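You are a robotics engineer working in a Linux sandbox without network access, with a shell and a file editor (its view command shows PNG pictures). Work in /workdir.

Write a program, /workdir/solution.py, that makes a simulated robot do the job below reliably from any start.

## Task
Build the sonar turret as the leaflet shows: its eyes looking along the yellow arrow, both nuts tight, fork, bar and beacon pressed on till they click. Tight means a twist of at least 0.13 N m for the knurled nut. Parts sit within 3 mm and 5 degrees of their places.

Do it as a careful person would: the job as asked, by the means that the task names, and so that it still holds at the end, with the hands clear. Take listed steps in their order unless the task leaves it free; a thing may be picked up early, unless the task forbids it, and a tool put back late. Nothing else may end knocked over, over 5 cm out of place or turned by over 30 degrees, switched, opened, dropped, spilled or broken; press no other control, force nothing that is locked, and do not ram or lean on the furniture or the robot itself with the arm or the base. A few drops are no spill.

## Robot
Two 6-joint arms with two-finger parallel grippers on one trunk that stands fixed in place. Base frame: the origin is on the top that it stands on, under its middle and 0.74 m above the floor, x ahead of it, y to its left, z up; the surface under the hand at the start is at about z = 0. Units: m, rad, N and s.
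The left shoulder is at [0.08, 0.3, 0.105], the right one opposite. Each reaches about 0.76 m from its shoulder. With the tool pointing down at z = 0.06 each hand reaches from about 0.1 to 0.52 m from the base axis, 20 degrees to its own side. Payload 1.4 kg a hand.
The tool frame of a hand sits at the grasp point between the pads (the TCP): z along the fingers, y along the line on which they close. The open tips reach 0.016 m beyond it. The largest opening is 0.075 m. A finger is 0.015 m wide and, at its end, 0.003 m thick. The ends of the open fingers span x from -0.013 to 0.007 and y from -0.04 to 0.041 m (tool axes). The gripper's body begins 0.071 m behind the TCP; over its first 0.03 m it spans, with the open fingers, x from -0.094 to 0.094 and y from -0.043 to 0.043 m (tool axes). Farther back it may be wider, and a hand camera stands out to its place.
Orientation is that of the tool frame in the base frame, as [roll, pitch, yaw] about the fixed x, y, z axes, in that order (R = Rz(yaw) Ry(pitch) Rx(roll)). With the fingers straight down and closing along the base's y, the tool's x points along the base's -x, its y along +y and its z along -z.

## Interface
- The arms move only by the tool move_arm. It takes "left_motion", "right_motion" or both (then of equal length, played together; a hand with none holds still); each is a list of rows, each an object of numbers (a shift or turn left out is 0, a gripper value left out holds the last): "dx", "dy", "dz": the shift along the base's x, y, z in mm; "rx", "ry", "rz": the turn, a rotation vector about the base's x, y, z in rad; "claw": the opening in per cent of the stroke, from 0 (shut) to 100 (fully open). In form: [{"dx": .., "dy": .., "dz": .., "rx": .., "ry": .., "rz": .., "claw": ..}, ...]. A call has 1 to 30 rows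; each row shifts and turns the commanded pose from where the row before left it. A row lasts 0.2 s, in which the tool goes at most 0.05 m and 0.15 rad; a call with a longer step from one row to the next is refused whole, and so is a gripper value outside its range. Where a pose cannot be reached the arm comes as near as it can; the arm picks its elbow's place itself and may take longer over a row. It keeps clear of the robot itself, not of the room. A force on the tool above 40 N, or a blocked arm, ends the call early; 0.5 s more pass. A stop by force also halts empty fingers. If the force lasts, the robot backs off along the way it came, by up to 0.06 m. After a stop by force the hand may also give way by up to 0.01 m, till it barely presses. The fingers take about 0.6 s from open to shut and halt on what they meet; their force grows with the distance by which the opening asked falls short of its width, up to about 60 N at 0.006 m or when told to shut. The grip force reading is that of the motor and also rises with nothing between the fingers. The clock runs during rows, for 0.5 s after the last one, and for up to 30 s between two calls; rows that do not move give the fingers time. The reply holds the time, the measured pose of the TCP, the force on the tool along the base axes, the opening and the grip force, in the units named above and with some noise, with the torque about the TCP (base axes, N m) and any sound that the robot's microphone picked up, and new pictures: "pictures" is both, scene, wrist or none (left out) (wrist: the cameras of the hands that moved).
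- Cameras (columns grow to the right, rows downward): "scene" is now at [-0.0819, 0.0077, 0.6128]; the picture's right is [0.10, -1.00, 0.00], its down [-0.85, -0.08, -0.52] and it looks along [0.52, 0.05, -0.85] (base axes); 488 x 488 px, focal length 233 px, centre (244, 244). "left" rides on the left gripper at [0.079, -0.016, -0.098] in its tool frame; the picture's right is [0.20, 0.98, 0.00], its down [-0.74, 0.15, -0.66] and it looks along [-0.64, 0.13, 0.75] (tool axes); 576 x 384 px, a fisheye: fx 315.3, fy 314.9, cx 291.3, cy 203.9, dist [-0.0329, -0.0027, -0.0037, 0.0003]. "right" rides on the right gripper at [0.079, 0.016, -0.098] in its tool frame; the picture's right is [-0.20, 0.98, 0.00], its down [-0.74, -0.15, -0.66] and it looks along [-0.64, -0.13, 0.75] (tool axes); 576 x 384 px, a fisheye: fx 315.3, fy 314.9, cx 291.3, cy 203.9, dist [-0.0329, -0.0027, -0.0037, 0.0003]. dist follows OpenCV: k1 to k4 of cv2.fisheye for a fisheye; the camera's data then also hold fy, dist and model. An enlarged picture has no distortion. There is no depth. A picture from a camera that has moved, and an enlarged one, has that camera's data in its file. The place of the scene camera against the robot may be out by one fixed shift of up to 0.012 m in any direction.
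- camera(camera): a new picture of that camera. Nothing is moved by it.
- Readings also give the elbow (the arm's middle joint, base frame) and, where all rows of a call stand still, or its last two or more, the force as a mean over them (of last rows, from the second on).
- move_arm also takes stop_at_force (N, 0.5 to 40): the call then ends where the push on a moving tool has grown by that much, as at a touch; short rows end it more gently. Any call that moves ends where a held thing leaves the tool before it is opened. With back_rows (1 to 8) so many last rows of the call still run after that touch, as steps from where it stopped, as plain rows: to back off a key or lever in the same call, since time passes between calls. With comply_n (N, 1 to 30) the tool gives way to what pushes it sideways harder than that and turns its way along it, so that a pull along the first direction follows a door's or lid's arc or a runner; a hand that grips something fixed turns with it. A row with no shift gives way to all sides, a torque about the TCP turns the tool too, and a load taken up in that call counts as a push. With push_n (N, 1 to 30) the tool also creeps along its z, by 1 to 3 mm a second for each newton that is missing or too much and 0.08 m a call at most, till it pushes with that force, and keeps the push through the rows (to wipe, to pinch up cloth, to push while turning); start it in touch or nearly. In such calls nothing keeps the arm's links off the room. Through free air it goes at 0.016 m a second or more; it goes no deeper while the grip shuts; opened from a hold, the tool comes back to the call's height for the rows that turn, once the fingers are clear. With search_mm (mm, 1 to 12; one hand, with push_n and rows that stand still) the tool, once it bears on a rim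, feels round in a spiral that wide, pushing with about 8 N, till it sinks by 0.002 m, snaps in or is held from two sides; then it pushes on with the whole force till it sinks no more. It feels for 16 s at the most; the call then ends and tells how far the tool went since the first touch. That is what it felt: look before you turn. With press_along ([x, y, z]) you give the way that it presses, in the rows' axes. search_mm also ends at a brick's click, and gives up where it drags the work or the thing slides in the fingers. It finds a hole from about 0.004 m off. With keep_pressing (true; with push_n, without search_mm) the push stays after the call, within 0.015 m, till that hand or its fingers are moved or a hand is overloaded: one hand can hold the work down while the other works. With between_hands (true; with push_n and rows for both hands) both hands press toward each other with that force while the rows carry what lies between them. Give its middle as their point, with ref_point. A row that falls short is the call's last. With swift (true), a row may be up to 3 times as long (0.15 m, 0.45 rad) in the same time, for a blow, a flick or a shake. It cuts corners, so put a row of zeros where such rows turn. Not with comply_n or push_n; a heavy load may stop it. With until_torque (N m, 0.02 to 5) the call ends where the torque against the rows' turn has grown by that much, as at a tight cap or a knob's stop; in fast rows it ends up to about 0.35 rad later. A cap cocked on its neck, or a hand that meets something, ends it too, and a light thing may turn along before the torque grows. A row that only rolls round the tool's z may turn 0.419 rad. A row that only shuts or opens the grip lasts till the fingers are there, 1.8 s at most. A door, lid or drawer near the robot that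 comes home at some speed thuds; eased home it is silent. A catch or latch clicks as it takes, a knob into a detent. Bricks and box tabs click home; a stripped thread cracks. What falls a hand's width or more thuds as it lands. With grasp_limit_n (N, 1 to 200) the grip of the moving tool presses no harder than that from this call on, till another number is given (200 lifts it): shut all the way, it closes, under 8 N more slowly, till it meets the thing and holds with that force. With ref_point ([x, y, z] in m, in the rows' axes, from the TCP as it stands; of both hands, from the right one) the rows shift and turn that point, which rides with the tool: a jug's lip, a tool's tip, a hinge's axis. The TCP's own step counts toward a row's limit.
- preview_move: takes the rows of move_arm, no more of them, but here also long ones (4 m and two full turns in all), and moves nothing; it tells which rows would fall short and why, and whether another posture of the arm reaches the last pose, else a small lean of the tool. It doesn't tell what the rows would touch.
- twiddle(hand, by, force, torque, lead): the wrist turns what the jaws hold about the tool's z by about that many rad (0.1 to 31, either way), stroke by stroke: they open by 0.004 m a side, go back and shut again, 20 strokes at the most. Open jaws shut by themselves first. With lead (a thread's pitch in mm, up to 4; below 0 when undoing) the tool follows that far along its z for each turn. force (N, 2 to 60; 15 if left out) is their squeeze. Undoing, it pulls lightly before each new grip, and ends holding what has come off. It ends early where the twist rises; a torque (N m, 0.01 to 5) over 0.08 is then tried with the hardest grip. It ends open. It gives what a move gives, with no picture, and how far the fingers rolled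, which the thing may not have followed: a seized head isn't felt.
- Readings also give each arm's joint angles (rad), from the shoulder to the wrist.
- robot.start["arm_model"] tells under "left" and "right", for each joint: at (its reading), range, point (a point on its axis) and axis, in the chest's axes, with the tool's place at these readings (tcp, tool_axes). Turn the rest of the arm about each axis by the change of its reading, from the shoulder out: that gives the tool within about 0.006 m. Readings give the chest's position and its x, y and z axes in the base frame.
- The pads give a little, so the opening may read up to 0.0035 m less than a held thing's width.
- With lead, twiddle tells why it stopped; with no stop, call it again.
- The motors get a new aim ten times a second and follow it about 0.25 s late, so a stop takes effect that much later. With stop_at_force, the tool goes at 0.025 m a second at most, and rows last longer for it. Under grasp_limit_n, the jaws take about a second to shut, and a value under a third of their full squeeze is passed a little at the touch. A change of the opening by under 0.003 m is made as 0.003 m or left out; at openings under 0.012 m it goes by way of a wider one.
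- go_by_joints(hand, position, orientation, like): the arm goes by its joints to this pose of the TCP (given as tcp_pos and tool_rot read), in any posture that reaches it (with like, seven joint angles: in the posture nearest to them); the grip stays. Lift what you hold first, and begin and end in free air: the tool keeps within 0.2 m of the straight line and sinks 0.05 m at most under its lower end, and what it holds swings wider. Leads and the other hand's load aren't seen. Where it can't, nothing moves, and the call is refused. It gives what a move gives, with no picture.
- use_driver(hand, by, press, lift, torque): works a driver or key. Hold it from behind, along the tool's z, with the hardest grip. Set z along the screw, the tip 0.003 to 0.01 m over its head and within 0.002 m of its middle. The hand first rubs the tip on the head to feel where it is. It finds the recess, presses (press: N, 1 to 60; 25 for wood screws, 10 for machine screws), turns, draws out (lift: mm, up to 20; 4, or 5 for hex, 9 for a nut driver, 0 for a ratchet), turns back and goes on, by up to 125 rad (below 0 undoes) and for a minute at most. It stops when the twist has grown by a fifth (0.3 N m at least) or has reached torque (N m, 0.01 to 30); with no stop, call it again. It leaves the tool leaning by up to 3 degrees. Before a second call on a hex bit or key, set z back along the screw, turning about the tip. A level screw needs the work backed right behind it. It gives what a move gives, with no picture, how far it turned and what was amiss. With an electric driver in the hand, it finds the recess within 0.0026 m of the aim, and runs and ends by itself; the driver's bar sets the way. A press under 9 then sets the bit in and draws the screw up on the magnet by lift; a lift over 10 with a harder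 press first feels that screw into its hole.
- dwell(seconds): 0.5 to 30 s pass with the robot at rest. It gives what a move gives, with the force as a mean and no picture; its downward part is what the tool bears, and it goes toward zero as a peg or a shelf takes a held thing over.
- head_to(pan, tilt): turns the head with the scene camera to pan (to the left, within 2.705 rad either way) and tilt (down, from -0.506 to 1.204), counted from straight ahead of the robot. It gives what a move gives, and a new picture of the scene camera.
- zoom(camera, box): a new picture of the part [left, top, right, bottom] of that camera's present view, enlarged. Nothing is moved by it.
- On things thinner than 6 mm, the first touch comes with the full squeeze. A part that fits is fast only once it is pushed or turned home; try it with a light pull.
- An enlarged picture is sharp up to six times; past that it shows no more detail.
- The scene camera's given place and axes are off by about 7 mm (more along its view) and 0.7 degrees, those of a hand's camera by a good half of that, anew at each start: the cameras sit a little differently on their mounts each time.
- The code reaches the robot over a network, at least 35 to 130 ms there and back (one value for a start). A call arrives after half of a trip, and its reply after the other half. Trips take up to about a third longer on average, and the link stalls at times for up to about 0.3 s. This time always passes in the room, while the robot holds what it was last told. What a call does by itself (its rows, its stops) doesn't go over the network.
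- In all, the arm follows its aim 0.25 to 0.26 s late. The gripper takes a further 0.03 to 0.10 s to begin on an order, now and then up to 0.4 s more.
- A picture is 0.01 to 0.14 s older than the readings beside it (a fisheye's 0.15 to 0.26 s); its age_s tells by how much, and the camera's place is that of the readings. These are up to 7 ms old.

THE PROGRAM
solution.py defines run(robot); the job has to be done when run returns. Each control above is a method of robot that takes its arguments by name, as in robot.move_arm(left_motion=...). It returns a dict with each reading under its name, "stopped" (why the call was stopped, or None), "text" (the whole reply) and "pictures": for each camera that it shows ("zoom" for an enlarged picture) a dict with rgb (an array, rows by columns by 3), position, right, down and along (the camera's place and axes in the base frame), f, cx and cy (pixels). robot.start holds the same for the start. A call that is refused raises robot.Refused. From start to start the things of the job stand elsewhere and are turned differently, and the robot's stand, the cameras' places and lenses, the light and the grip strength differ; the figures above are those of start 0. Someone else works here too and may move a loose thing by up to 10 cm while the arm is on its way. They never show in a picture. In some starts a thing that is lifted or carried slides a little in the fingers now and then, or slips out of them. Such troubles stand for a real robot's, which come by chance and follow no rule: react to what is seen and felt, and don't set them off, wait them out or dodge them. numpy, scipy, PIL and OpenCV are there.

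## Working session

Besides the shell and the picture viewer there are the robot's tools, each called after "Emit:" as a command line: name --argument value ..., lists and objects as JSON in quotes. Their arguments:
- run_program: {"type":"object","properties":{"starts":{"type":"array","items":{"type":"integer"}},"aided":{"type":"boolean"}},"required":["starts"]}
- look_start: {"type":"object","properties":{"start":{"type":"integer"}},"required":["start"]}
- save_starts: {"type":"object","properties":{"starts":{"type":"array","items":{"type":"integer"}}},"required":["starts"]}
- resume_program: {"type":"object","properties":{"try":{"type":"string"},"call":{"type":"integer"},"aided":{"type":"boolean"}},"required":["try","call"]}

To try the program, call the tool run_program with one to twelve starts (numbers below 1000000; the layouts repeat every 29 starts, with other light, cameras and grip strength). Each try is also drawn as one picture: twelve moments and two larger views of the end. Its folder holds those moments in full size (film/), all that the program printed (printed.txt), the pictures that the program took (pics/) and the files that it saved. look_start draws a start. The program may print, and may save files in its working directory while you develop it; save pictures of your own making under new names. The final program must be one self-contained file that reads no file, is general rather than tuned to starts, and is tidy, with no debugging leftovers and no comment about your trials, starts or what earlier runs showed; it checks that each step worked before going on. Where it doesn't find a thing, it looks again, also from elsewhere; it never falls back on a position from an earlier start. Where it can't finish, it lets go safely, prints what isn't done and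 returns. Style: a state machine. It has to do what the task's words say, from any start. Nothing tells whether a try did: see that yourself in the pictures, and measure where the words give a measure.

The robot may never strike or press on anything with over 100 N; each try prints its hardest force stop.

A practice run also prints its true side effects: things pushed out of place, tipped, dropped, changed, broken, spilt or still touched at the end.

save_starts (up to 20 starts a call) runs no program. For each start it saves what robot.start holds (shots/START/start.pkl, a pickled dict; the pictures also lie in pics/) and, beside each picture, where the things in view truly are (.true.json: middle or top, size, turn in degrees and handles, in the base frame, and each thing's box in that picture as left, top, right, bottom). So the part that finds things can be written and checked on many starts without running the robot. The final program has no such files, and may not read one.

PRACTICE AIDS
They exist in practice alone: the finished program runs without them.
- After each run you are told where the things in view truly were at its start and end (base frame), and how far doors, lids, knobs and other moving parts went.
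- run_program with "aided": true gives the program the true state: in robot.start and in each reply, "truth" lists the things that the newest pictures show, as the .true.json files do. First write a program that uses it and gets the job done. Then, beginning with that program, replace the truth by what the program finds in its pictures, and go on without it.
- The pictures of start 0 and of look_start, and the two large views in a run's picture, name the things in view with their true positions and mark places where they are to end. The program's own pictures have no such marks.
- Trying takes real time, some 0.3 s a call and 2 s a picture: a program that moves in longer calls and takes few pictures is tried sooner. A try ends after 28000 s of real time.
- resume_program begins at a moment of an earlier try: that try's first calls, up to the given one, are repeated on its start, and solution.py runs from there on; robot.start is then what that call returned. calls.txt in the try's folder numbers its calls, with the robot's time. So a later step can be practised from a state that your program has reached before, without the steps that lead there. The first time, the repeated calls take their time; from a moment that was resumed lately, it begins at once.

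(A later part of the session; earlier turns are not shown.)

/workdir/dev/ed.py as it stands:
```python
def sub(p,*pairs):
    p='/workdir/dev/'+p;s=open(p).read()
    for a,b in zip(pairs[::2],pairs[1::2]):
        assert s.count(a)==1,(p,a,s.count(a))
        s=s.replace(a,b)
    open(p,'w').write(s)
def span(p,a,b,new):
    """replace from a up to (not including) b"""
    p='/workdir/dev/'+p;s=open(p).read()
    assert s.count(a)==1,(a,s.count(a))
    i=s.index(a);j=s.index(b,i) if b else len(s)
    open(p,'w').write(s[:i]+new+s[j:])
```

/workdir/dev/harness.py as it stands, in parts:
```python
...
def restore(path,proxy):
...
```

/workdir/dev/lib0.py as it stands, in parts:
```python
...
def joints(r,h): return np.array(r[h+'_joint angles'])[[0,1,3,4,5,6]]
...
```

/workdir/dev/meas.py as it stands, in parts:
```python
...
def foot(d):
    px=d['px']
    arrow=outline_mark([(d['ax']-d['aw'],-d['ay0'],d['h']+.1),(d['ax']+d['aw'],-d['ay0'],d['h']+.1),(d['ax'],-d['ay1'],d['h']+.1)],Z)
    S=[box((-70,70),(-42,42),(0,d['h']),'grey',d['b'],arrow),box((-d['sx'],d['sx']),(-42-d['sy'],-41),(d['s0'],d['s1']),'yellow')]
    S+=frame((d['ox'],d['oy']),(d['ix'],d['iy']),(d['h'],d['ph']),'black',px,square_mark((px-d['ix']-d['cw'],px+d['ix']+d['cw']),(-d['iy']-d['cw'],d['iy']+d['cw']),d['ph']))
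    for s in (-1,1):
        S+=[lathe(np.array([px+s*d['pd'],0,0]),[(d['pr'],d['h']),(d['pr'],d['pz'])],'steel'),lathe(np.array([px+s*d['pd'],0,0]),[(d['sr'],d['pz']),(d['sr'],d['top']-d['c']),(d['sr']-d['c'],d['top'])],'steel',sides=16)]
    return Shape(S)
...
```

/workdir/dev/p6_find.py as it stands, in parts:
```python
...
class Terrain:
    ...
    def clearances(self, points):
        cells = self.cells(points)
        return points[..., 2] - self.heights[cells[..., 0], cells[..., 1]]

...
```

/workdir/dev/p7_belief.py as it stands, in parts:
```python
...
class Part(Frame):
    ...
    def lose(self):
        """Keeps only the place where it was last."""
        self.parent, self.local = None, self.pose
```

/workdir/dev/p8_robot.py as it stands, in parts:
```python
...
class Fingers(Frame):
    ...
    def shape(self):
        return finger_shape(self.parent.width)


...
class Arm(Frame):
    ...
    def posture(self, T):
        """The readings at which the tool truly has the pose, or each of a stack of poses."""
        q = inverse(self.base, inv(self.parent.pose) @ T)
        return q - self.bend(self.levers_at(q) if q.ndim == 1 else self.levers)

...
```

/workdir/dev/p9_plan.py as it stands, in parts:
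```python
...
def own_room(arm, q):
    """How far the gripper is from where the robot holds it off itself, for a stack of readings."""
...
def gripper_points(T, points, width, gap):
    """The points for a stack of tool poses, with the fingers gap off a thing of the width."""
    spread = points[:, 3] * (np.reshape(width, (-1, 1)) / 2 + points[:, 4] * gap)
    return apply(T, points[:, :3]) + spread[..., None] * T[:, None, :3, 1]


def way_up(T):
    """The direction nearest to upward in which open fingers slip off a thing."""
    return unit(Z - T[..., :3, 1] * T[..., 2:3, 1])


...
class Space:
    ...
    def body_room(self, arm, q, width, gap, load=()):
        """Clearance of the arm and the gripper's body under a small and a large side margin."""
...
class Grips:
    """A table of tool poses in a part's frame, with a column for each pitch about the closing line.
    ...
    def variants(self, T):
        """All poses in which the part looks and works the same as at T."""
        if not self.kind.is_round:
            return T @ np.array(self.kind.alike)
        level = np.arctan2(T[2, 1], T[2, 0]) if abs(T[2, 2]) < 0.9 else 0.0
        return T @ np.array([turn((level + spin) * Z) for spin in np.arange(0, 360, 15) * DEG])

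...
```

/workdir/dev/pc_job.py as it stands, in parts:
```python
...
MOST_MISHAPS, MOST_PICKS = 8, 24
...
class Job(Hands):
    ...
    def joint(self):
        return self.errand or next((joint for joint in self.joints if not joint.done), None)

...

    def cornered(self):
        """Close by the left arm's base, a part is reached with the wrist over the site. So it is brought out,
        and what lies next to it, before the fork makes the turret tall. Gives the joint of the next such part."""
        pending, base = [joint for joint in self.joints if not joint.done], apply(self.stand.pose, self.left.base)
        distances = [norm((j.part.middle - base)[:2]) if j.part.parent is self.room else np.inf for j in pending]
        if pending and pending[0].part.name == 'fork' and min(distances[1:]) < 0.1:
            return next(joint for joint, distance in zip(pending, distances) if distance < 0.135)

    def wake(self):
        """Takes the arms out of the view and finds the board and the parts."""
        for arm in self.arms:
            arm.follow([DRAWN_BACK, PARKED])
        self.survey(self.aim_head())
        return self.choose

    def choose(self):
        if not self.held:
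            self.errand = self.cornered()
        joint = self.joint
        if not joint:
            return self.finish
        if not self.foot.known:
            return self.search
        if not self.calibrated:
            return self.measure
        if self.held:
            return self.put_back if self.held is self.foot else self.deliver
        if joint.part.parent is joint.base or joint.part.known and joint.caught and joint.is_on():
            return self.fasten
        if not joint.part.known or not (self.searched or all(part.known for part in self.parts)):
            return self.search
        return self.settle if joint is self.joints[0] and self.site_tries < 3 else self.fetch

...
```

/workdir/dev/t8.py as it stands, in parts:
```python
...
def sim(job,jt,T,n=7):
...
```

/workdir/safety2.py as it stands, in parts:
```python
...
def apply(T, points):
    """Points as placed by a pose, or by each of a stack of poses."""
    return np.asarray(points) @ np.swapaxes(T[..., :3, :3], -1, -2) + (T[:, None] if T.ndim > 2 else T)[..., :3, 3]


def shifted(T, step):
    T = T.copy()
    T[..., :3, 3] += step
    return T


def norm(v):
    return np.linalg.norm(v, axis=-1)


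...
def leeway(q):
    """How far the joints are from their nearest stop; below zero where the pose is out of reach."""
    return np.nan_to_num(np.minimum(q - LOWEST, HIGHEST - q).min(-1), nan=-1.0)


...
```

```bash
cd /workdir/dev; cat > t13.py <<'E'
from t7 import *
np.set_printoptions(precision=2,suppress=True,linewidth=200)
job=restore(sys.argv[1],None)
jt=job.joints[5];part=jt.part;S=inv(job.stand.pose);T=part.pose
job.boldness=int(sys.argv[2])
space=job.space([part,job.joints[4].part]+job.parts[:5]);arm=job.left
for hold in ([(Z,at(x,0,13.5),27,(4,2),0)] for x in (0,10,16)):
    g=Grips('sensor',hold,[Y],40)
    poses,widths,c0=g.table
    TT=(g.variants(T)[:,None,None]@poses)
    ok=np.broadcast_to(np.isfinite(c0),TT.shape[:3]);W=np.broadcast_to(widths,TT.shape[:3])[ok];idx=np.argwhere(ok);TT=TT[ok]
    m=(TT[:,2,2]<-.2)&(np.abs(TT[:,2,1])<.7);TT,W,idx=TT[m],W[m],idx[m]
    q=arm.posture(TT);lw=np.minimum(leeway(q),leeway(arm.posture(shifted(TT,.015*Z))));m=lw>0.0;TT,W,idx,q,lw=TT[m],W[m],idx[m],q[m],lw[m]
    tips=gripper_points(TT,TIPS,W,GAP);tc=np.minimum(space.tight.clearances(tips),space.tight.clearances(tips+12*MM*way_up(TT)[:,None]))
    P=gripper_points(TT,BODY,W,GAP);cl=space.near.clearances(P);room=space.body_room(arm,q,W,GAP)[0];own=own_room(arm,q)
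    print(hold[0][1])
    for k in np.argsort(-np.minimum(tc.min(1),room-2e-3))[:6]:
        i=cl[k].argmin();j=tc[k].argmin()
        print(idx[k],'z',TT[k,:3,2],'q',q[k],f'lw {lw[k]:.2f} tips {tc[k,j]*1e3:.1f}',np.round(apply(S,tips[k,j])*1e3),f'body {room[k]*1e3:.0f} own {own[k]*1e3:.0f} cl {cl[k,i]*1e3:.0f}',np.round(BODY[i,:3]*1e3),np.round(apply(S,P[k,i])*1e3))
E
OMP_NUM_THREADS=1 python t13.py '/workdir/runs/066_start152/ck_452*' 0;OMP_NUM_THREADS=1 python t13.py '/workdir/runs/066_start152/ck_452*' 4
```

```text
[ 0.   0.  13.5]
[ 0  3 29] z [-0.6   0.06 -0.8 ] q [-0.27  0.24  0.77  1.22 -0.08 -0.01] lw 0.25 tips -1.5 [152. 283.  10.] body -9 own -2 cl -9 [-97.  26. -49.] [251. 282.   2.]
[ 0  1 29] z [-0.6   0.06 -0.8 ] q [-0.27  0.24  0.77  1.21 -0.08 -0.01] lw 0.26 tips -2.3 [155. 283.   9.] body -11 own -2 cl -11 [-97.  26. -49.] [250. 282.   1.]
[ 0  3 28] z [-0.49  0.03 -0.87] q [-0.27  0.08  0.83  1.18 -0.08 -0.02] lw 0.29 tips 1.0 [152. 284.  13.] body -24 own -9 cl -24 [ 87.  25. -94.] [114. 305. 147.]
[ 0  3 30] z [-0.69  0.09 -0.72] q [-0.28  0.38  0.71  1.27 -0.08  0.  ] lw 0.21 tips -4.0 [152. 283.   8.] body -24 own 5 cl -24 [-97.  26. -49.] [249. 281. -13.]
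[ 0  1 28] z [-0.49  0.03 -0.87] q [-0.27  0.09  0.84  1.17 -0.08 -0.02] lw 0.30 tips -0.7 [151. 284.  11.] body -25 own -10 cl -25 [ 87.  25. -94.] [113. 305. 145.]
[ 0  1 30] z [-0.69  0.09 -0.72] q [-0.28  0.38  0.71  1.26 -0.08 -0.  ] lw 0.22 tips -5.2 [154. 283.   6.] body -26 own 5 cl -26 [-97.  26. -49.] [248. 281. -14.]
[10.   0.  13.5]
[ 0  3 29] z [-0.6   0.06 -0.8 ] q [-0.27  0.27  0.72  1.23 -0.08 -0.01] lw 0.24 tips -2.9 [154. 282.   9.] body -9 own 5 cl -9 [-97.  26. -49.] [261. 280.   2.]
[ 0  1 29] z [-0.6   0.06 -0.8 ] q [-0.27  0.27  0.73  1.22 -0.08 -0.01] lw 0.25 tips -4.5 [153. 282.   7.] body -11 own 4 cl -11 [-97.  26. -49.] [260. 280.   1.]
[ 0  3 28] z [-0.49  0.03 -0.87] q [-0.26  0.12  0.79  1.18 -0.08 -0.02] lw 0.29 tips -1.4 [154. 282.  10.] body -17 own -3 cl -17 [ 96.  25. -96.] [117. 304. 154.]
[ 0  1 28] z [-0.49  0.03 -0.87] q [-0.27  0.12  0.8   1.17 -0.08 -0.02] lw 0.29 tips -3.1 [153. 282.   8.] body -18 own -3 cl -18 [ 96.  25. -96.] [116. 304. 152.]
[ 0  3 30] z [-0.69  0.09 -0.72] q [-0.27  0.41  0.66  1.28 -0.08  0.  ] lw 0.19 tips -4.3 [153. 282.   7.] body -24 own 12 cl -24 [-97.  26. -49.] [259. 279. -13.]
[ 0  1 30] z [-0.69  0.09 -0.72] q [-0.27  0.41  0.67  1.27 -0.08  0.  ] lw 0.20 tips -5.7 [152. 282.   6.] body -26 own 11 cl -26 [-97.  26. -49.] [257. 279. -14.]
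[16.   0.  13.5]
[ 0  3 28] z [-0.49  0.03 -0.87] q [-0.26  0.14  0.76  1.19 -0.08 -0.02] lw 0.28 tips -3.8 [152. 281.   8.] body 1 own 1 cl 6 [-97.  26. -49.] [267. 280.  18.]
[ 0  1 28] z [-0.49  0.03 -0.87] q [-0.26  0.14  0.77  1.18 -0.08 -0.02] lw 0.29 tips -5.5 [151. 281.   6.] body 1 own 1 cl 5 [-97.  26. -49.] [266. 280.  16.]
[ 0  3 29] z [-0.6   0.06 -0.8 ] q [-0.27  0.29  0.7   1.24 -0.08 -0.01] lw 0.23 tips -4.3 [152. 281.   7.] body -9 own 9 cl -9 [-97.  26. -49.] [267. 279.   2.]
[ 0  1 29] z [-0.6   0.06 -0.8 ] q [-0.27  0.29  0.71  1.23 -0.08 -0.01] lw 0.24 tips -5.1 [154. 281.   6.] body -11 own 8 cl -11 [-97.  26. -49.] [266. 279.   1.]
[ 0  3 30] z [-0.69  0.09 -0.72] q [-0.27  0.43  0.63  1.29 -0.08  0.  ] lw 0.18 tips -4.4 [155. 281.   7.] body -24 own 15 cl -24 [-97.  26. -49.] [265. 278. -13.]
[ 0  1 30] z [-0.69  0.09 -0.72] q [-0.27  0.43  0.64  1.28 -0.08  0.  ] lw 0.19 tips -5.9 [154. 281.   6.] body -25 own 15 cl -25 [-97.  26. -49.] [263. 278. -14.]
[ 0.   0.  13.5]
[ 0  3 29] z [-0.6   0.06 -0.8 ] q [-0.27  0.24  0.77  1.22 -0.08 -0.01] lw 0.25 tips -0.7 [156. 283.  11.] body -9 own -2 cl -9 [-97.  26. -49.] [251. 282.   2.]
[ 0  1 29] z [-0.6   0.06 -0.8 ] q [-0.27  0.24  0.77  1.21 -0.08 -0.01] lw 0.26 tips -1.6 [159. 283.  10.] body -11 own -2 cl -11 [-97.  26. -49.] [250. 282.   1.]
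[ 0  3 28] z [-0.49  0.03 -0.87] q [-0.27  0.08  0.83  1.18 -0.08 -0.02] lw 0.29 tips 2.3 [156. 283.  14.] body -24 own -9 cl -24 [ 87.  25. -94.] [114. 305. 147.]
[ 0  3 30] z [-0.69  0.09 -0.72] q [-0.28  0.38  0.71  1.27 -0.08  0.  ] lw 0.21 tips -3.7 [156. 283.   8.] body -24 own 5 cl -24 [-97.  26. -49.] [249. 281. -13.]
[ 0  1 28] z [-0.49  0.03 -0.87] q [-0.27  0.09  0.84  1.17 -0.08 -0.02] lw 0.30 tips 1.8 [159. 283.  13.] body -25 own -10 cl -25 [ 87.  25. -94.] [113. 305. 145.]
[ 0  1 30] z [-0.69  0.09 -0.72] q [-0.28  0.38  0.71  1.26 -0.08 -0.  ] lw 0.22 tips -4.9 [158. 283.   7.] body -26 own 5 cl -26 [-97.  26. -49.] [248. 281. -14.]
[10.   0.  13.5]
[ 0  3 28] z [-0.49  0.03 -0.87] q [-0.26  0.12  0.79  1.18 -0.08 -0.02] lw 0.29 tips -0.1 [158. 282.  11.] body -3 own -3 cl 6 [-97.  26. -49.] [261. 281.  18.]
[ 0  3 29] z [-0.6   0.06 -0.8 ] q [-0.27  0.27  0.72  1.23 -0.08 -0.01] lw 0.24 tips -2.1 [158. 281.   9.] body -9 own 5 cl -9 [-97.  26. -49.] [261. 280.   2.]
[ 0  1 29] z [-0.6   0.06 -0.8 ] q [-0.27  0.27  0.73  1.22 -0.08 -0.01] lw 0.25 tips -3.7 [157. 282.   8.] body -11 own 4 cl -11 [-97.  26. -49.] [260. 280.   1.]
[ 0  1 28] z [-0.49  0.03 -0.87] q [-0.27  0.12  0.8   1.17 -0.08 -0.02] lw 0.29 tips -1.8 [157. 282.  10.] body -17 own -3 cl -17 [ 96.  11. -96.] [113. 291. 153.]
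[ 0  3 30] z [-0.69  0.09 -0.72] q [-0.27  0.41  0.66  1.28 -0.08  0.  ] lw 0.19 tips -4.1 [157. 281.   7.] body -24 own 12 cl -24 [-97.  26. -49.] [259. 279. -13.]
[ 0  1 30] z [-0.69  0.09 -0.72] q [-0.27  0.41  0.67  1.27 -0.08  0.  ] lw 0.20 tips -5.5 [156. 282.   6.] body -26 own 11 cl -26 [-97.  26. -49.] [257. 279. -14.]
[16.   0.  13.5]
[ 0  3 28] z [-0.49  0.03 -0.87] q [-0.26  0.14  0.76  1.19 -0.08 -0.02] lw 0.28 tips -2.5 [156. 281.   9.] body 1 own 1 cl 6 [-97.  26. -49.] [267. 280.  18.]
[ 0  1 28] z [-0.49  0.03 -0.87] q [-0.26  0.14  0.77  1.18 -0.08 -0.02] lw 0.29 tips -4.3 [155. 281.   7.] body 1 own 1 cl 5 [-97.  26. -49.] [266. 280.  16.]
[ 0  3 29] z [-0.6   0.06 -0.8 ] q [-0.27  0.29  0.7   1.24 -0.08 -0.01] lw 0.23 tips -3.5 [156. 281.   8.] body -9 own 9 cl -9 [-97.  26. -49.] [267. 279.   2.]
[ 0  1 29] z [-0.6   0.06 -0.8 ] q [-0.27  0.29  0.71  1.23 -0.08 -0.01] lw 0.24 tips -4.4 [158. 280.   7.] body -11 own 8 cl -11 [-97.  26. -49.] [266. 279.   1.]
[ 0  3 30] z [-0.69  0.09 -0.72] q [-0.27  0.43  0.63  1.29 -0.08  0.  ] lw 0.18 tips -4.2 [159. 280.   7.] body -24 own 15 cl -24 [-97.  26. -49.] [265. 278. -13.]
[ 0  1 30] z [-0.69  0.09 -0.72] q [-0.27  0.43  0.64  1.28 -0.08  0.  ] lw 0.19 tips -5.6 [158. 280.   6.] body -25 own 15 cl -25 [-97.  26. -49.] [263. 278. -14.]
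```

```bash
cd /workdir/dev; cat t8.py; sed -n 1,269p pb_hands.py
```

```text
"""simulate a series of shoves"""
from t7 import *
def fix(job):
    job.ground=Terrain(usable=job.ground.usable)
    for shape in (BOARD, HOLDERS, RISERS):job.ground.stamp(shape, job.board)
    job.boldness=0
    for p in job.parts:p.examined=False
    return job
def sim(job,jt,T,n=7):
    part=jt.part;job.boldness=0
    for k in range(n):
        part.put(job.room,job.ground.narrowed(4).rest(part.shape,T),spreads(1,1));T=part.pose
        space=job.space([part]);t0=time.time()
        placing = jt.grips.rate(space, job.left, jt.place(jt.release), GAP / 2)[0]
        plan=Plan(jt.grips, space, {job.left: placing, job.right: placing + np.inf},T)
        c,arm,grip,tool=plan.best()
        print(' at',np.round(part.middle*1e3),'board',np.round(apply(inv(job.board),part.middle)*1e3),f'plan {c:.1f}',arm.side,tuple(map(int,grip)),tool[:3,2])
        if np.isfinite(c):return
        c,arm,a,b=plan.shove(job.space(),T)
        if c>DETOUR_COST and job.boldness<4:job.boldness+=2;print('  bolder');continue
        if arm is None:print('  none');return
        way=difference(b,a)[:3];print(f'  shove {c:.1f}',arm.side,way*1e3,a[:3,2],f'{time.time()-t0:.0f}s')
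        T=shifted(T,way-unit(way)*SHOVE_GAP/2)
if __name__=='__main__':
  w=sys.argv[1]
  if 'a' in w:
    job=fix(restore('/workdir/runs/059_start28/ck_034*',None));job.foot.put(job.room,pose(rot(-135*DEG*Z),at(319,361,3)*MM),spreads(1,1))
    for d in ((0,0),(5,0),(-5,0),(0,5),(0,-5),(15,0),(0,-15)):print(d);sim(job,job.joints[0],lying(0,(624+d[0],148+d[1],10),(0,1,0),151))
  if 'b' in w:
    job=fix(restore('/workdir/runs/059_start51/ck_262*',None))
    for d in ((-234,156),(-237,161),(-235,150),(-230,152),(-228,160),(-240,148)):print(d);sim(job,job.joints[3],pose(rot(np.pi*X),apply(job.board,at(*d,12)*MM)))
  if 'c' in w:
    job=fix(restore('/workdir/runs/059_start7/ck_493*',None));print(job.stand.pose[:3,3])
    for d in ((0,0),(-4,0),(-8,3),(2,6),(-4,-10),(-6,10)):print(d);sim(job,job.joints[5],lying(0,(128+d[0],263+d[1],2),(0,1,0.06),-12))
from pa_bench import *


# ---------------------------------------------------------------- the joints of the turret

Push = collections.namedtuple('Push', 'spot opening yaws')

# Ways to feel for an opening: amplitudes along x and y (mm) and about z (degrees), their periods (rows)
# and phases (turns), the heights over the entry at which the search begins and ends (mm), the force (N),
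# and the aims (mm) of one try after another.
Sweep = collections.namedtuple('Sweep', 'amplitudes periods phases heights force aims')
CIRCLING = Sweep((5, 5, 0), (6, 6, 9), (0.25, 0, 0), (2, -4), 2,
                 ((0, 0), (0, 0), (0, 1.6), (0, -1.6), (1.6, 0), (-1.6, 0)))
WEAVING = Sweep((3, 5, 1), (13, 5, 8), (0, 0, 0), (0.5, -3.5), 1,
                ((0, 0), (0.8, 0), (-0.8, 0), (0, 0.8), (0, -0.8), (0.4, 0)))


class Joint:
    """Where a part belongs: at the seat, in the frame of its base. Coming from above, it meets the base at
    the height entry and is let go at the height release. Marks are the parts by which the seat is seen."""

    def __init__(self, title, part, base, seat, entry, release, marks, fastening=None, push=None, sweep=CIRCLING):
        self.title, self.part, self.base, self.marks, self.grips = title, part, base, marks, GRIPS[part.name]
        self.home = self.seat = shift(seat * MM)
        self.entry, self.release = entry * MM, release * MM
        self.fastening, self.push, self.sweep = fastening, push, sweep
        self.done, self.caught, self.shunned = False, False, []

    @property
    def up(self):
        return self.base.pose[:3, 2]

    def place(self, height=0.0):
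        return self.base.pose @ shift(height * Z) @ self.seat

    def tool(self, height, aim=(0, 0), sway=(0, 0, 0)):
        """The pose of the hand that holds the part over its seat. It is off by the aim (mm),
        as if the turret leant that way, and by a sway along x and y (mm) and about z (degrees)."""
        lean = turn(np.cross(Z, at(*aim)) / 50, self.seat[:3, 3] + (self.entry - 50 * MM) * Z)
        off = shift(at(*sway[:2]) * MM + height * Z) @ self.seat @ turn(sway[2] * DEG * Z)
        return self.base.pose @ lean @ off @ inv(self.part.local)

    def offset(self):
        """How far the part is from its seat, in the base's axes."""
        T = inv(self.base.pose) @ self.part.pose
        if self.part.kind.is_round:
            return np.r_[T[:3, 3] - self.seat[:3, 3], swing(Z, T[:3, 2])]
        return min((difference(T, seat) for seat in self.grips.variants(self.seat)), key=lambda e: norm(e[3:]))

    def within(self, height):
        """Whether the part stands straight over its seat, lower than the height."""
        e = self.offset()
        return e[2] < height and norm(e[:2]) < 3 * MM and norm(e[3:]) < 6 * DEG

    def is_on(self):
        """Whether the part is in its opening. One that has caught hold there cannot be far off."""
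        e = self.offset()
        if self.caught:
            return norm(e[:2]) < 8 * MM and abs(e[2]) < self.entry + 3 * MM
        return self.within(self.entry - 1.5 * MM) and abs(e[5]) < 3.5 * DEG


def leaflet(foot, servo, plate, first_nut, second_nut, fork, sensor, bar, beacon):
    """The joints in the order in which they are made."""
    along, across, any_way = (90, 270), (0, 180), range(0, 360, 30)
    nuts = [Joint(title, nut, foot, at(POCKET_X + s * STUD_SPAN, 0, 45), 11.2, 4.7, [foot, plate], 'screw')
            for title, nut, s in (('the first nut', first_nut, 1), ('the second nut', second_nut, -1))]
    return [Joint('the servo', servo, foot, at(POCKET_X, 0, 12.3), 19.7, 1, [foot],
                  push=Push(at(-7, 0, 36.6), 2, any_way)),
            Joint('the plate', plate, foot, at(POCKET_X, 0, 41), 15.2, 1, [servo, foot],
                  push=Push(at(0, 0, 4), 26, across)),
            *nuts,
            Joint('the fork', fork, foot, at(0, 0, 51.5), 6.9, 1.5, [foot, plate, servo], 'snap',
                  Push(at(0, 0, 13.8), 10, along)),
            Joint('the sensor', sensor, fork, at(0, 0, 13.8), 28, 17, [servo, fork],
                  push=Push(at(0, 0, 27), 14, along), sweep=WEAVING),
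            Joint('the bar', bar, fork, at(0, 0, 41.8), 5.6, 1, [sensor, fork], 'snap',
                  Push(at(0, 0, 8), 26, along)),
            Joint('the beacon', beacon, bar, at(0, 0, 10.4), 5.6, 1, [fork, bar], 'snap',
                  Push(at(0, 0, 30.8), 2, any_way))]


# ---------------------------------------------------------------- what the hands do

NUT_GRIP, NUT_WIDTH, NUT_HEIGHT, OVER_NUT = 50, 19.5 * MM, 22 * MM, 13 * MM
SNUG, TIGHT = 0.14, 0.22
PROOF = (-0.3, 0.0, 0.12, 0.24, 0.36, 0.48)


class Hands(Bench):
    def take(self, arm, part, tool, width):
        """From over a part, takes it with the tool at the pose, and lifts it."""
        hold, up = inv(part.pose) @ tool, way_up(tool)
        arm.glide(shifted(tool, up * 0.012), 2 * MM, 0.02, 2)
        if not self.look(arm, [part])[0]:
            raise Trouble(f'the {part.name} is no longer seen between the fingers')
        arm.glide(shifted(part.pose @ hold, up * 0.006), 1.5 * MM, 8 * MM, 1)
        if arm.glide(part.pose @ hold, 1 * MM, 8 * MM, 2) > 5 * MM:
            raise Trouble(f'the fingers do not get round the {part.name}')
        arm.shut(GRIPS[part.name].force, width)
        axes = np.kron(np.eye(2), arm.pose[:3, :3])
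        part.attach(arm)
        part.loosen(axes @ spreads((0.7, 2, 0.7), (3, 3, 3)) @ axes.T)
        self.belief.measure(arm, part, arm.pose @ inv(hold), axes @ spreads((5, 0.4, 5), (1.5, 10, 1.5)) @ axes.T)
        self.rise(arm, self.space(), 0.02)

    def let_go(self, arm, part, base, T, doubt):
        """Eases off, opens and rises; the part is then believed to be at T."""
        arm.press(arm.pose)
        part.put(base, T, doubt)
        arm.open(arm.width + 8 * MM)
        self.rise(arm, self.space(), 0.02)

    def set_down(self, arm, part, tool, resting):
        self.approach(arm, self.space(), tool, 0.02)
        arm.glide(shifted(tool, 7 * MM * Z), 2 * MM, 0.012, 1)
        arm.press(shifted(tool, -3 * MM * Z))
        self.let_go(arm, part, self.room, resting, spreads((4, 4, 1), (3, 3, 8)))

    def put_away(self, arm, part):
        """Lays a part down on a free spot, tipped no further than the hand needs for room."""
        space, tools, costs = self.space(), [], []
        spots = free_spots(space.terrain, part.shape.radius + 0.012, [arm], 4)
        for pitch, yaw in grid(range(-60, 61, 20), range(-90, 91, 30)) * DEG:
            tool = turn(yaw * Z) @ arm.pose @ turn(pitch * Y)
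            under = at(*apply(tool @ part.local, part.pivot)[:2], apply(tool, self.load(arm))[:, 2].min() - 4 * MM)
            tools += [shifted(tool, spot - under) for spot in spots]
            costs += [10 * abs(pitch)] * len(spots)
        costs = costs + space.costs(arm, np.array(tools), arm.width, GAP / 2) if spots else [np.inf]
        if np.isinf(min(costs)):
            raise Trouble(f'there is no place to lay the {part.name} down')
        self.set_down(arm, part, tools[np.argmin(costs)], tools[np.argmin(costs)] @ part.local)

    def shove(self, arm, part, start, end):
        """From over the start, brings the shut fingertips down behind a part and moves it along."""
        way = difference(end, start)[:3]
        arm.glide(shifted(start, way_up(start) * 0.015), 2 * MM, 0.02, 2)
        arm.glide(start, 1.5 * MM, 8 * MM, 2)
        part.put(self.room, shifted(part.pose, way - unit(way) * SHOVE_GAP / 2), spreads((6, 6, 1), (3, 3, 15)))
        arm.glide(end, pace=6 * MM, tries=1)
        arm.glide(shifted(end, -unit(way) * SHOVE_GAP / 2), tries=1)
        self.rise(arm, self.space(), 0.03)

    def inspect(self, arm, joint):
        """Looks at a part and its seat, and for the foot if that has slid. Tells whether the part was seen."""
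        for _ in range(2):
            view = self.picture(arm, [joint.part, joint.marks[-1]], 3 * MM)
            if any([self.sight(arm, view, mark) for mark in joint.marks]):
                return self.sight(arm, view, joint.part) or self.look_turned(arm, joint.part)
            self.foot.loosen(spreads((8, 8, 0.5), (0.5, 0.5, 6)))
            self.look(arm, [self.foot])
        self.foot.lose()
        raise Trouble('the foot is not where it was')

    def wiggle(self, arm, joint, aim, heights, size=1.0, rows=27):
        """Sinks the held part from one height to another while it sways about the aim."""
        sweep, count = joint.sweep, np.arange(rows)[:, None]
        fade = np.minimum(1, np.minimum((count + 1) / 2, (rows - 1 - count) / 3))
        sways = size * fade * sweep.amplitudes * np.sin(2 * np.pi * (count / sweep.periods + sweep.phases))
        poses = [joint.tool(height, aim, sway) for height, sway in zip(np.linspace(*heights, rows), sways)]
        arm.trace(poses, -sweep.force * np.linspace(0, 1, rows)[:, None] ** 2 * joint.up, joint.part.pose[:3, 3])

    def offer(self, arm, joint):
        """Feels the held part into its opening, and lowers it to where it is let go."""
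        for aim, lenience in zip(joint.sweep.aims, itertools.count(0, 0.2 * MM)):
            arm.glide(joint.tool(joint.entry + 9 * MM), 2 * MM, 8 * MM, 1)
            if not self.inspect(arm, joint):
                raise Trouble(f'{joint.title} is not seen in the fingers')
            arm.glide(joint.tool(joint.entry + 4 * MM, aim), 0.7 * MM, 8 * MM, 2)
            self.wiggle(arm, joint, aim, joint.entry + np.array(joint.sweep.heights) * MM)
            self.inspect(arm, joint)
            if joint.within(joint.entry - 2.5 * MM + lenience):
                for size in (0.3, 0.7):
                    if not joint.within(joint.release + 1.5 * MM):
                        self.wiggle(arm, joint, aim, (joint.offset()[2], joint.release), size, 12)
                if joint.within(joint.release + 3 * MM + lenience):
                    return
            arm.press(joint.tool(joint.entry + 9 * MM))
            arm.command = arm.read_pose
        raise Trouble(f'{joint.title} does not go in')

    def push(self, arm, joint, forces):
        """Presses a part toward its seat with the fingertips, harder and harder until it snaps.
        The wrist stands right over the spot, where it does not give way."""
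        part, (spot, opening, yaws), space = joint.part, joint.push, self.space()
        tools = []
        for yaw, pitch in grid(yaws, range(-20, 21, 5)) * DEG:
            corner = FINGER[0, 1 if pitch > 0 else 2] if pitch and not part.kind.is_round else FINGER[0, 1:3].mean()
            R = rot(yaw * Z) @ DOWN @ rot(-pitch * Y)
            tools.append(pose(R, (spot - R @ at(corner, 0, FINGER[0, 0])) * MM))
        poses = part.pose @ np.array(tools)
        costs = space.costs(arm, shifted(poses, 4 * MM * joint.up), opening * MM, 0, 0.015)
        for i in np.flatnonzero(np.isfinite(costs)):
            J = jacobian(arm.skeleton(arm.posture(poses[i])), apply(part.pose, spot * MM))
            costs[i] += 40 * norm(joint.up @ J[:3, 3:])
        if np.isinf(costs.min()):
            raise Trouble(f'{joint.title} cannot be pressed on')
        tool, snaps = tools[costs.argmin()], self.link.snaps
        self.approach(arm, space, part.pose @ tool, 0.015, opening * MM)
        if not self.inspect(arm, joint):
            raise Trouble(f'{joint.title} is not seen on its seat')
        target = part.pose @ tool
        arm.glide(shifted(target, 4 * MM * joint.up), 1 * MM, 0.01)
        try:
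            for force in forces:
                arm.press(target, -force * joint.up, apply(part.pose, spot * MM), 5 * MM)
                if self.link.snaps > snaps:
                    break
                if norm(difference(arm.pose, target)[:3]) > 9 * MM:
                    raise Trouble(f'the fingers slid off {joint.title}')
        finally:
            joint.caught = self.link.snaps > snaps
            arm.press(shifted(target, 3 * MM * joint.up), pace=0.01)
        self.rise(arm, space, 0.02)

    def screw(self, arm, joint):
        """Turns a nut down stroke by stroke until it withstands the twist. Gives the twist (N m).
        Once it feels snug, a short stroke about the wrist's middle, where the twist reads best, proves it."""
        upright = joint.base.pose @ shift(joint.home[:3, 3] + NUT_HEIGHT * Z) @ pose(DOWN)
        spin, space = -arm.posture(upright)[5], self.space([joint.part])

        def tools(*angles, lift=0.0):
            axis = joint.base.pose @ shift(joint.home[:3, 3] + (NUT_HEIGHT + lift) * Z) @ pose(DOWN)
            return np.array([axis @ turn((spin + angle) * Z) @ shift(-1.1 * MM * X) for angle in angles])

        def twist(start, end, **options):
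            poses = tools(*np.linspace(start, end, int(abs(end - start) / 0.13) + 2)[1:])
            reply = arm.trace(poses, [-2 * joint.up] * len(poses), joint.part.middle, **options)
            return reply[arm.side + '_ft_torque'] @ joint.up

        def runs_free():
            try:
                if twist(first, 0.0, until_torque=TIGHT) > SNUG:
                    return False
                twist(0.0, last, until_torque=TIGHT)
            except Trouble:
                return False
            return True

        angles = np.arange(-18, 19) / 10
        blocked = angles[np.isinf(space.costs(arm, tools(*angles, lift=4 * MM), NUT_WIDTH, 4 * MM, 0.015))]
        first = max(blocked[blocked <= 0], default=-1.9) + 0.1
        last = min(blocked[blocked >= 0], default=1.9) - 0.1
        if first > PROOF[0] or last < PROOF[-1]:
            raise Trouble(f'there is no room to turn {joint.title}')
        self.approach(arm, self.space(), tools(first)[0], 0.015, NUT_WIDTH + 9 * MM)
        snug = False
        for _ in range(int(80 / (last - first))):
            if not self.inspect(arm, joint):
                raise Trouble(f'{joint.title} is not seen on its stud')
            start = PROOF[0] if snug else first
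            arm.glide(tools(start, lift=OVER_NUT)[0], 2.5 * MM, 8 * MM, 2)
            if arm.glide(tools(start)[0], 1.2 * MM, 8 * MM, 2) > 4 * MM:
                raise Trouble(f'the fingers do not get round {joint.title}')
            arm.shut(NUT_GRIP, NUT_WIDTH)
            joint.caught = True
            twists = [twist(start, end) for start, end in zip(PROOF, PROOF[1:])] if snug else [0.0]
            snug = not snug and not runs_free()
            arm.press(arm.pose)
            arm.open(NUT_WIDTH + 9 * MM)
            joint.part.loosen(spreads((0, 0, 0.7), 0))
            if max(twists) > TIGHT and np.median(twists) > SNUG:
                self.rise(arm, self.space(), 0.02)
                return max(twists)
            now, start = -difference(arm.pose, tools(0)[0])[3:] @ joint.up, PROOF[0] if snug else first
            way_back = tools(now, now, *np.linspace(now, start, int(abs(now - start) / 0.14) + 2), lift=OVER_NUT)
            arm.trace(way_back, np.zeros((len(way_back), 3)), ORIGIN)
            arm.command = arm.read_pose
        raise Trouble(f'{joint.title} does not get tight')
```

```bash
cd /workdir/dev; cat > t14.py <<'E'
from t8 import *
np.set_printoptions(precision=2,suppress=True,linewidth=200)
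for ck in sys.argv[1:]:
    job=restore(ck,None);print(ck,pp(inv(job.stand.pose)@job.foot.pose))
    f=job.joints[4];sim(job,f,f.part.pose)
    f.part.lose()
    jt=job.joints[5];sim(job,jt,jt.part.pose)
E
OMP_NUM_THREADS=1 timeout 550 python t14.py '/workdir/runs/066_start152/ck_034*' '/workdir/runs/066_start65/ck_034*' '/workdir/runs/066_start123/ck_035*'
```

```text
/workdir/runs/066_start152/ck_034* [327. 285.  14.] up[ 0.01 -0.02  1.  ] yaw 11
 at [130. 194.  12.] board [  50. -162.   12.] plan 3.0 left (2, 41) [-0.4   0.13 -0.91]
 at [134. 262.   9.] board [ -18. -159.    9.] plan inf left (0, 0) [ 0.23  0.97 -0.02]
  shove 11.0 left [  0.  -79.5   0. ] [-0.43  0.25 -0.87] 3s
 at [134. 187.   9.] board [  57. -159.    9.] plan 2.1 left (4, 40) [ 0.14  0.46 -0.88]
/workdir/runs/066_start65/ck_034* [328. 284.  14.] up[-0.   -0.01  1.  ] yaw 10
 at [104. 203.   8.] board [  49. -162.    8.] plan 8.8 left (6, 39) [-0.38  0.1  -0.92]
 at [108. 270.   9.] board [ -18. -158.    9.] plan inf left (0, 0) [ 0.23  0.97 -0.02]
  bolder
 at [108. 270.   9.] board [ -18. -158.    9.] plan inf left (0, 0) [ 0.23  0.97 -0.02]
  bolder
 at [108. 270.   9.] board [ -18. -158.    9.] plan inf left (0, 0) [ 0.23  0.97 -0.02]
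  shove 63.8 left [ -2.99 -99.83   0.  ] [-0.58  0.33 -0.74] 3s
 at [105. 175.   9.] board [  77. -160.    9.] plan inf left (0, 0) [ 0.23  0.97 -0.02]
  none
/workdir/runs/066_start123/ck_035* [329. 285.  13.] up[-0.    0.01  1.  ] yaw 10
 at [120. 197.  10.] board [  49. -161.   10.] plan 8.1 left (4, 39) [-0.25  0.09 -0.96]
 at [124. 264.   9.] board [ -18. -157.    9.] plan inf left (0, 0) [ 0.24  0.97 -0.03]
  shove 11.9 left [ -0.  -94.5   0. ] [-0.43  0.25 -0.87] 3s
 at [124. 174.   9.] board [  72. -157.    9.] plan 2.9 left (4, 39) [ 0.12  0.34 -0.93]
```

```bash
cd /workdir/dev; sed -i 's/placing = jt.grips.rate(space, job.left, jt.place(jt.release), GAP \/ 2)\[0\]/placing = jt.grips.rate(space, job.left, jt.place(jt.release), GAP \/ 2)[0]\n        if os.environ.get("ERR"):placing=np.zeros_like(placing)/' t8.py; ERR=1 OMP_NUM_THREADS=1 timeout 550 python t14.py '/workdir/runs/066_start152/ck_034*' '/workdir/runs/066_start65/ck_034*' '/workdir/runs/066_start123/ck_035*' '/workdir/runs/065_start152/ck_03*' '/workdir/runs/065_start65/ck_03*' '/workdir/runs/061_start65/ck_03*' '/workdir/runs/061_start7/ck_03*'
```

```text
/workdir/runs/066_start152/ck_034* [327. 285.  14.] up[ 0.01 -0.02  1.  ] yaw 11
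 at [130. 194.  12.] board [  50. -162.   12.] plan 0.8 left (0, 40) [-0.28  0.1  -0.95]
 at [134. 262.   9.] board [ -18. -159.    9.] plan inf left (0, 0) [ 0.23  0.97 -0.02]
  shove 9.1 left [ -0.  -94.5   0. ] [-0.43  0.25 -0.87] 3s
 at [134. 172.   9.] board [  72. -159.    9.] plan 0.0 left (13, 25) [-0.09 -0.   -1.  ]
/workdir/runs/066_start65/ck_034* [328. 284.  14.] up[-0.   -0.01  1.  ] yaw 10
 at [104. 203.   8.] board [  49. -162.    8.] plan 2.0 left (6, 39) [-0.38  0.1  -0.92]
 at [108. 270.   9.] board [ -18. -158.    9.] plan inf left (0, 0) [ 0.23  0.97 -0.02]
  shove 9.2 left [ -2.99 -99.83   0.  ] [-0.58  0.33 -0.74] 3s
 at [105. 175.   9.] board [  77. -160.    9.] plan 0.0 left (13, 25) [-0.09  0.   -1.  ]
/workdir/runs/066_start123/ck_035* [329. 285.  13.] up[-0.    0.01  1.  ] yaw 10
 at [120. 197.  10.] board [  49. -161.   10.] plan 1.3 left (4, 39) [-0.25  0.09 -0.96]
 at [124. 264.   9.] board [ -18. -157.    9.] plan inf left (0, 0) [ 0.24  0.97 -0.03]
  shove 9.1 left [ -0.  -94.5   0. ] [-0.43  0.25 -0.87] 3s
 at [124. 174.   9.] board [  72. -157.    9.] plan 0.0 left (13, 26) [-0.22  0.03 -0.97]Traceback (most recent call last):
  File "/workdir/dev/t14.py", line 4, in <module>
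    job=restore(ck,None);print(ck,pp(inv(job.stand.pose)@job.foot.pose))
  File "/workdir/dev/harness.py", line 54, in restore
    S.n,obj=Up(open(sorted(glob.glob(path))[-1],'rb')).load()
            ~~~~~~~~~~~~~~~~~~~~~~~~~~~~~~~~~~~~~~~~~~~~~~~^^
TypeError: Sweep.__new__() missing 1 required positional argument: 'aims'
```

```bash
cd /workdir/dev; cat > /tmp/e.py <<'E'
from ed import *
span('pc_job.py','    def cornered(self):','    def wake(self):','''    def cornered(self):
        """Close by the left arm's base, a part is reached with the wrist over the site, where the turret would be
        in the way. So it is brought out early, after what lies next to it. Gives the joint of the next such part."""
        pending, base = [joint for joint in self.joints if not joint.done], apply(self.stand.pose, self.left.base)
        distances = np.array([norm((j.part.middle - base)[:2]) if j.part.parent is self.room else 1 for j in pending])
        if (distances[1:] < 0.1).any() and self.picks < MOST_PICKS / 2 and self.mishaps < MOST_MISHAPS / 2:
            return pending[np.where(distances < 0.135, distances, 0).argmax()]

''')
sub('pc_job.py',"        return self.settle if joint is self.joints[0] and self.site_tries < 3 else self.fetch",
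"        return self.fetch if self.errand or self.joints[0].done or self.site_tries >= 3 else self.settle")
E
PYTHONPATH=. python /tmp/e.py; grep -n "cornered" -A8 pc_job.py | head -40; cat ../solution.py
```

```text
84:    def cornered(self):
85-        """Close by the left arm's base, a part is reached with the wrist over the site, where the turret would be
86-        in the way. So it is brought out early, after what lies next to it. Gives the joint of the next such part."""
87-        pending, base = [joint for joint in self.joints if not joint.done], apply(self.stand.pose, self.left.base)
88-        distances = np.array([norm((j.part.middle - base)[:2]) if j.part.parent is self.room else 1 for j in pending])
89-        if (distances[1:] < 0.1).any() and self.picks < MOST_PICKS / 2 and self.mishaps < MOST_MISHAPS / 2:
90-            return pending[np.where(distances < 0.135, distances, 0).argmax()]
91-
92-    def wake(self):
--
101:            self.errand = self.cornered()
102-        joint = self.joint
103-        if not joint:
104-            return self.finish
105-        if not self.foot.known:
106-            return self.search
107-        if not self.calibrated:
108-            return self.measure
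109-        if self.held:
import os;os.environ['OMP_NUM_THREADS']='1';os.environ['OPENBLAS_NUM_THREADS']='1'
import sys;sys.path.insert(0,'/workdir/dev')
import watch
RESUME=None
def run(robot):watch.go(robot,RESUME)
```

Emit:
run_program --starts '[94,181,210,239]'

```text
start 94: the program ran to its end; ended at 1083 s after 663 calls; force stops 0; side effects: none; picture: runs/068_start94/film.png
truly, at the start (base frame, m): turret foot middle [0.327, 0.287, 0.041], turned 10.0 degrees; blue pan servo middle [0.257, 0.528, 0.01], turned 34.0 degrees; clamp plate middle [0.292, 0.405, 0.025], turned -90.0 degrees; sonar sensor middle [0.129, 0.264, 0.008], turned -12.0 degrees; knurled nut middle [0.337, 0.202, 0.017], turned 20.0 degrees; sensor fork middle [0.125, 0.196, 0.01], turned 74.0 degrees; top bar middle [0.393, 0.406, 0.019], turned -91.0 degrees; red beacon middle [0.111, 0.054, 0.009], turned 21.0 degrees; leaflet middle [0.518, 0.245, 0.133], turned -90.0 degrees; turret parts board middle [0.287, 0.245, 0.013], turned -90.0 degrees
truly, at the end (base frame, m): turret foot middle [0.284, 0.273, 0.041], turned 16.0 degrees; blue pan servo middle [0.275, 0.27, 0.049], turned 16.0 degrees; clamp plate middle [0.275, 0.271, 0.057], turned -164.0 degrees; sonar sensor middle [0.285, 0.269, 0.093], turned 17.0 degrees; knurled nut middle [0.313, 0.281, 0.065], turned -10.0 degrees; knurled nut middle [0.236, 0.26, 0.065], turned -136.0 degrees; sensor fork middle [0.284, 0.273, 0.089], turned 17.0 degrees; top bar middle [0.284, 0.273, 0.116], turned -164.0 degrees; red beacon middle [0.284, 0.273, 0.133], turned -83.0 degrees
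the first nut withstood 0.29 N m
the second nut withstood 0.27 N m
fetch: the fork is no longer seen between the fingers
fetch: the fingers do not get round the fork
The turret is built.

start 181: the program ran to its end; ended at 382 s after 264 calls; force stops 2, the hardest at 43 N; side effects: none; picture: runs/068_start181/film.png
truly, at the start (base frame, m): turret foot middle [0.327, 0.287, 0.041], turned 10.0 degrees; blue pan servo middle [0.257, 0.528, 0.01], turned 34.0 degrees; clamp plate middle [0.292, 0.405, 0.025], turned -90.0 degrees; sonar sensor middle [0.129, 0.264, 0.008], turned -12.0 degrees; knurled nut middle [0.337, 0.202, 0.017], turned 20.0 degrees; sensor fork middle [0.125, 0.196, 0.01], turned 74.0 degrees; top bar middle [0.393, 0.406, 0.019], turned -91.0 degrees; red beacon middle [0.111, 0.054, 0.009], turned 21.0 degrees; leaflet middle [0.518, 0.245, 0.133], turned -90.0 degrees; turret parts board middle [0.287, 0.245, 0.013], turned -90.0 degrees
truly, at the end (base frame, m): turret foot middle [0.328, 0.287, 0.041], turned 10.0 degrees; blue pan servo middle [0.28, 0.189, 0.034], turned -20.0 degrees; clamp plate middle [0.292, 0.405, 0.025], turned -90.0 degrees; sonar sensor middle [0.129, 0.264, 0.008], turned -12.0 degrees; knurled nut middle [0.337, 0.202, 0.017], turned 20.0 degrees; sensor fork middle [0.353, 0.292, 0.044], turned 100.0 degrees; top bar middle [0.393, 0.406, 0.019], turned -92.0 degrees; red beacon middle [0.111, 0.054, 0.009], turned 21.0 degrees
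fetch: the fingers do not get round the fork
fetch: the fingers do not get round the fork
fetch: the fingers do not get round the fork
fetch: the fingers do not get round the fork
settle: the left arm was stopped: stopped in row 17 (left hand): the held thing left the tool; the commanded pose is now the measured one
settle: the left arm was stopped: stopped in row 3 (left hand): the force on the tool passed its limit at 43 N (the readings are from after the stop); the commanded pose is now the measured one
fetch: the fingers do not get round the servo
insert: the left arm was stopped: stopped in row 11 (left hand): the force on the tool passed its limit at 40 N (the readings are from after the stop); the commanded pose is now the measured one
insert: the servo does not go in
Not done: the servo, the plate, the first nut, the second nut, the fork, the sensor, the bar, the beacon.

start 210: the program ran to its end; ended at 1026 s after 625 calls; force stops 0; side effects: none; picture: runs/068_start210/film.png
truly, at the start (base frame, m): turret foot middle [0.327, 0.287, 0.041], turned 10.0 degrees; blue pan servo middle [0.257, 0.528, 0.01], turned 34.0 degrees; clamp plate middle [0.292, 0.405, 0.025], turned -90.0 degrees; sonar sensor middle [0.129, 0.264, 0.008], turned -12.0 degrees; knurled nut middle [0.337, 0.202, 0.017], turned 20.0 degrees; sensor fork middle [0.125, 0.196, 0.01], turned 74.0 degrees; top bar middle [0.393, 0.406, 0.019], turned -91.0 degrees; red beacon middle [0.111, 0.054, 0.009], turned 21.0 degrees; leaflet middle [0.518, 0.245, 0.133], turned -90.0 degrees; turret parts board middle [0.287, 0.245, 0.013], turned -90.0 degrees
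truly, at the end (base frame, m): turret foot middle [0.285, 0.282, 0.041], turned -1.0 degrees; blue pan servo middle [0.275, 0.282, 0.049], turned -1.0 degrees; clamp plate middle [0.275, 0.283, 0.057], turned 179.0 degrees; sonar sensor middle [0.109, 0.208, 0.008], turned -88.0 degrees; knurled nut middle [0.315, 0.282, 0.065], turned -33.0 degrees; knurled nut middle [0.235, 0.283, 0.065], turned 135.0 degrees; sensor fork middle [0.285, 0.282, 0.089], turned -1.0 degrees; top bar middle [0.393, 0.406, 0.019], turned -92.0 degrees; red beacon middle [0.111, 0.054, 0.009], turned 21.0 degrees
the first nut withstood 0.35 N m
the second nut withstood 0.32 N m
dislodge: there is no way to take the sensor
fetch: the fingers do not get round the sensor
dislodge: there is no way to take the sensor
dislodge: there is no way to take the sensor
dislodge: there is no way to take the sensor
dislodge: there is no way to take the sensor
dislodge: there is no way to take the sensor
dislodge: there is no way to take the sensor
dislodge: the left arm fell short
Not done: the sensor, the bar, the beacon.

start 239: the program ran to its end; ended at 1145 s after 702 calls; force stops 0; side effects: none; picture: runs/068_start239/film.png
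truly, at the start (base frame, m): turret foot middle [0.327, 0.287, 0.041], turned 10.0 degrees; blue pan servo middle [0.257, 0.528, 0.01], turned 34.0 degrees; clamp plate middle [0.292, 0.405, 0.025], turned -90.0 degrees; sonar sensor middle [0.129, 0.264, 0.008], turned -12.0 degrees; knurled nut middle [0.337, 0.202, 0.017], turned 20.0 degrees; sensor fork middle [0.125, 0.196, 0.01], turned 74.0 degrees; top bar middle [0.393, 0.406, 0.019], turned -91.0 degrees; red beacon middle [0.111, 0.054, 0.009], turned 21.0 degrees; leaflet middle [0.518, 0.245, 0.133], turned -90.0 degrees; turret parts board middle [0.287, 0.245, 0.013], turned -90.0 degrees
truly, at the end (base frame, m): turret foot middle [0.284, 0.273, 0.041], turned 15.0 degrees; blue pan servo middle [0.274, 0.27, 0.049], turned 15.0 degrees; clamp plate middle [0.274, 0.271, 0.057], turned -165.0 degrees; sonar sensor middle [0.284, 0.268, 0.093], turned 15.0 degrees; knurled nut middle [0.313, 0.28, 0.065], turned -36.0 degrees; knurled nut middle [0.235, 0.26, 0.065], turned -161.0 degrees; sensor fork middle [0.283, 0.273, 0.089], turned 15.0 degrees; top bar middle [0.283, 0.273, 0.116], turned -165.0 degrees; red beacon middle [0.283, 0.273, 0.133], turned -81.0 degrees
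the first nut withstood 0.41 N m
the second nut withstood 0.36 N m
The turret is built.
```

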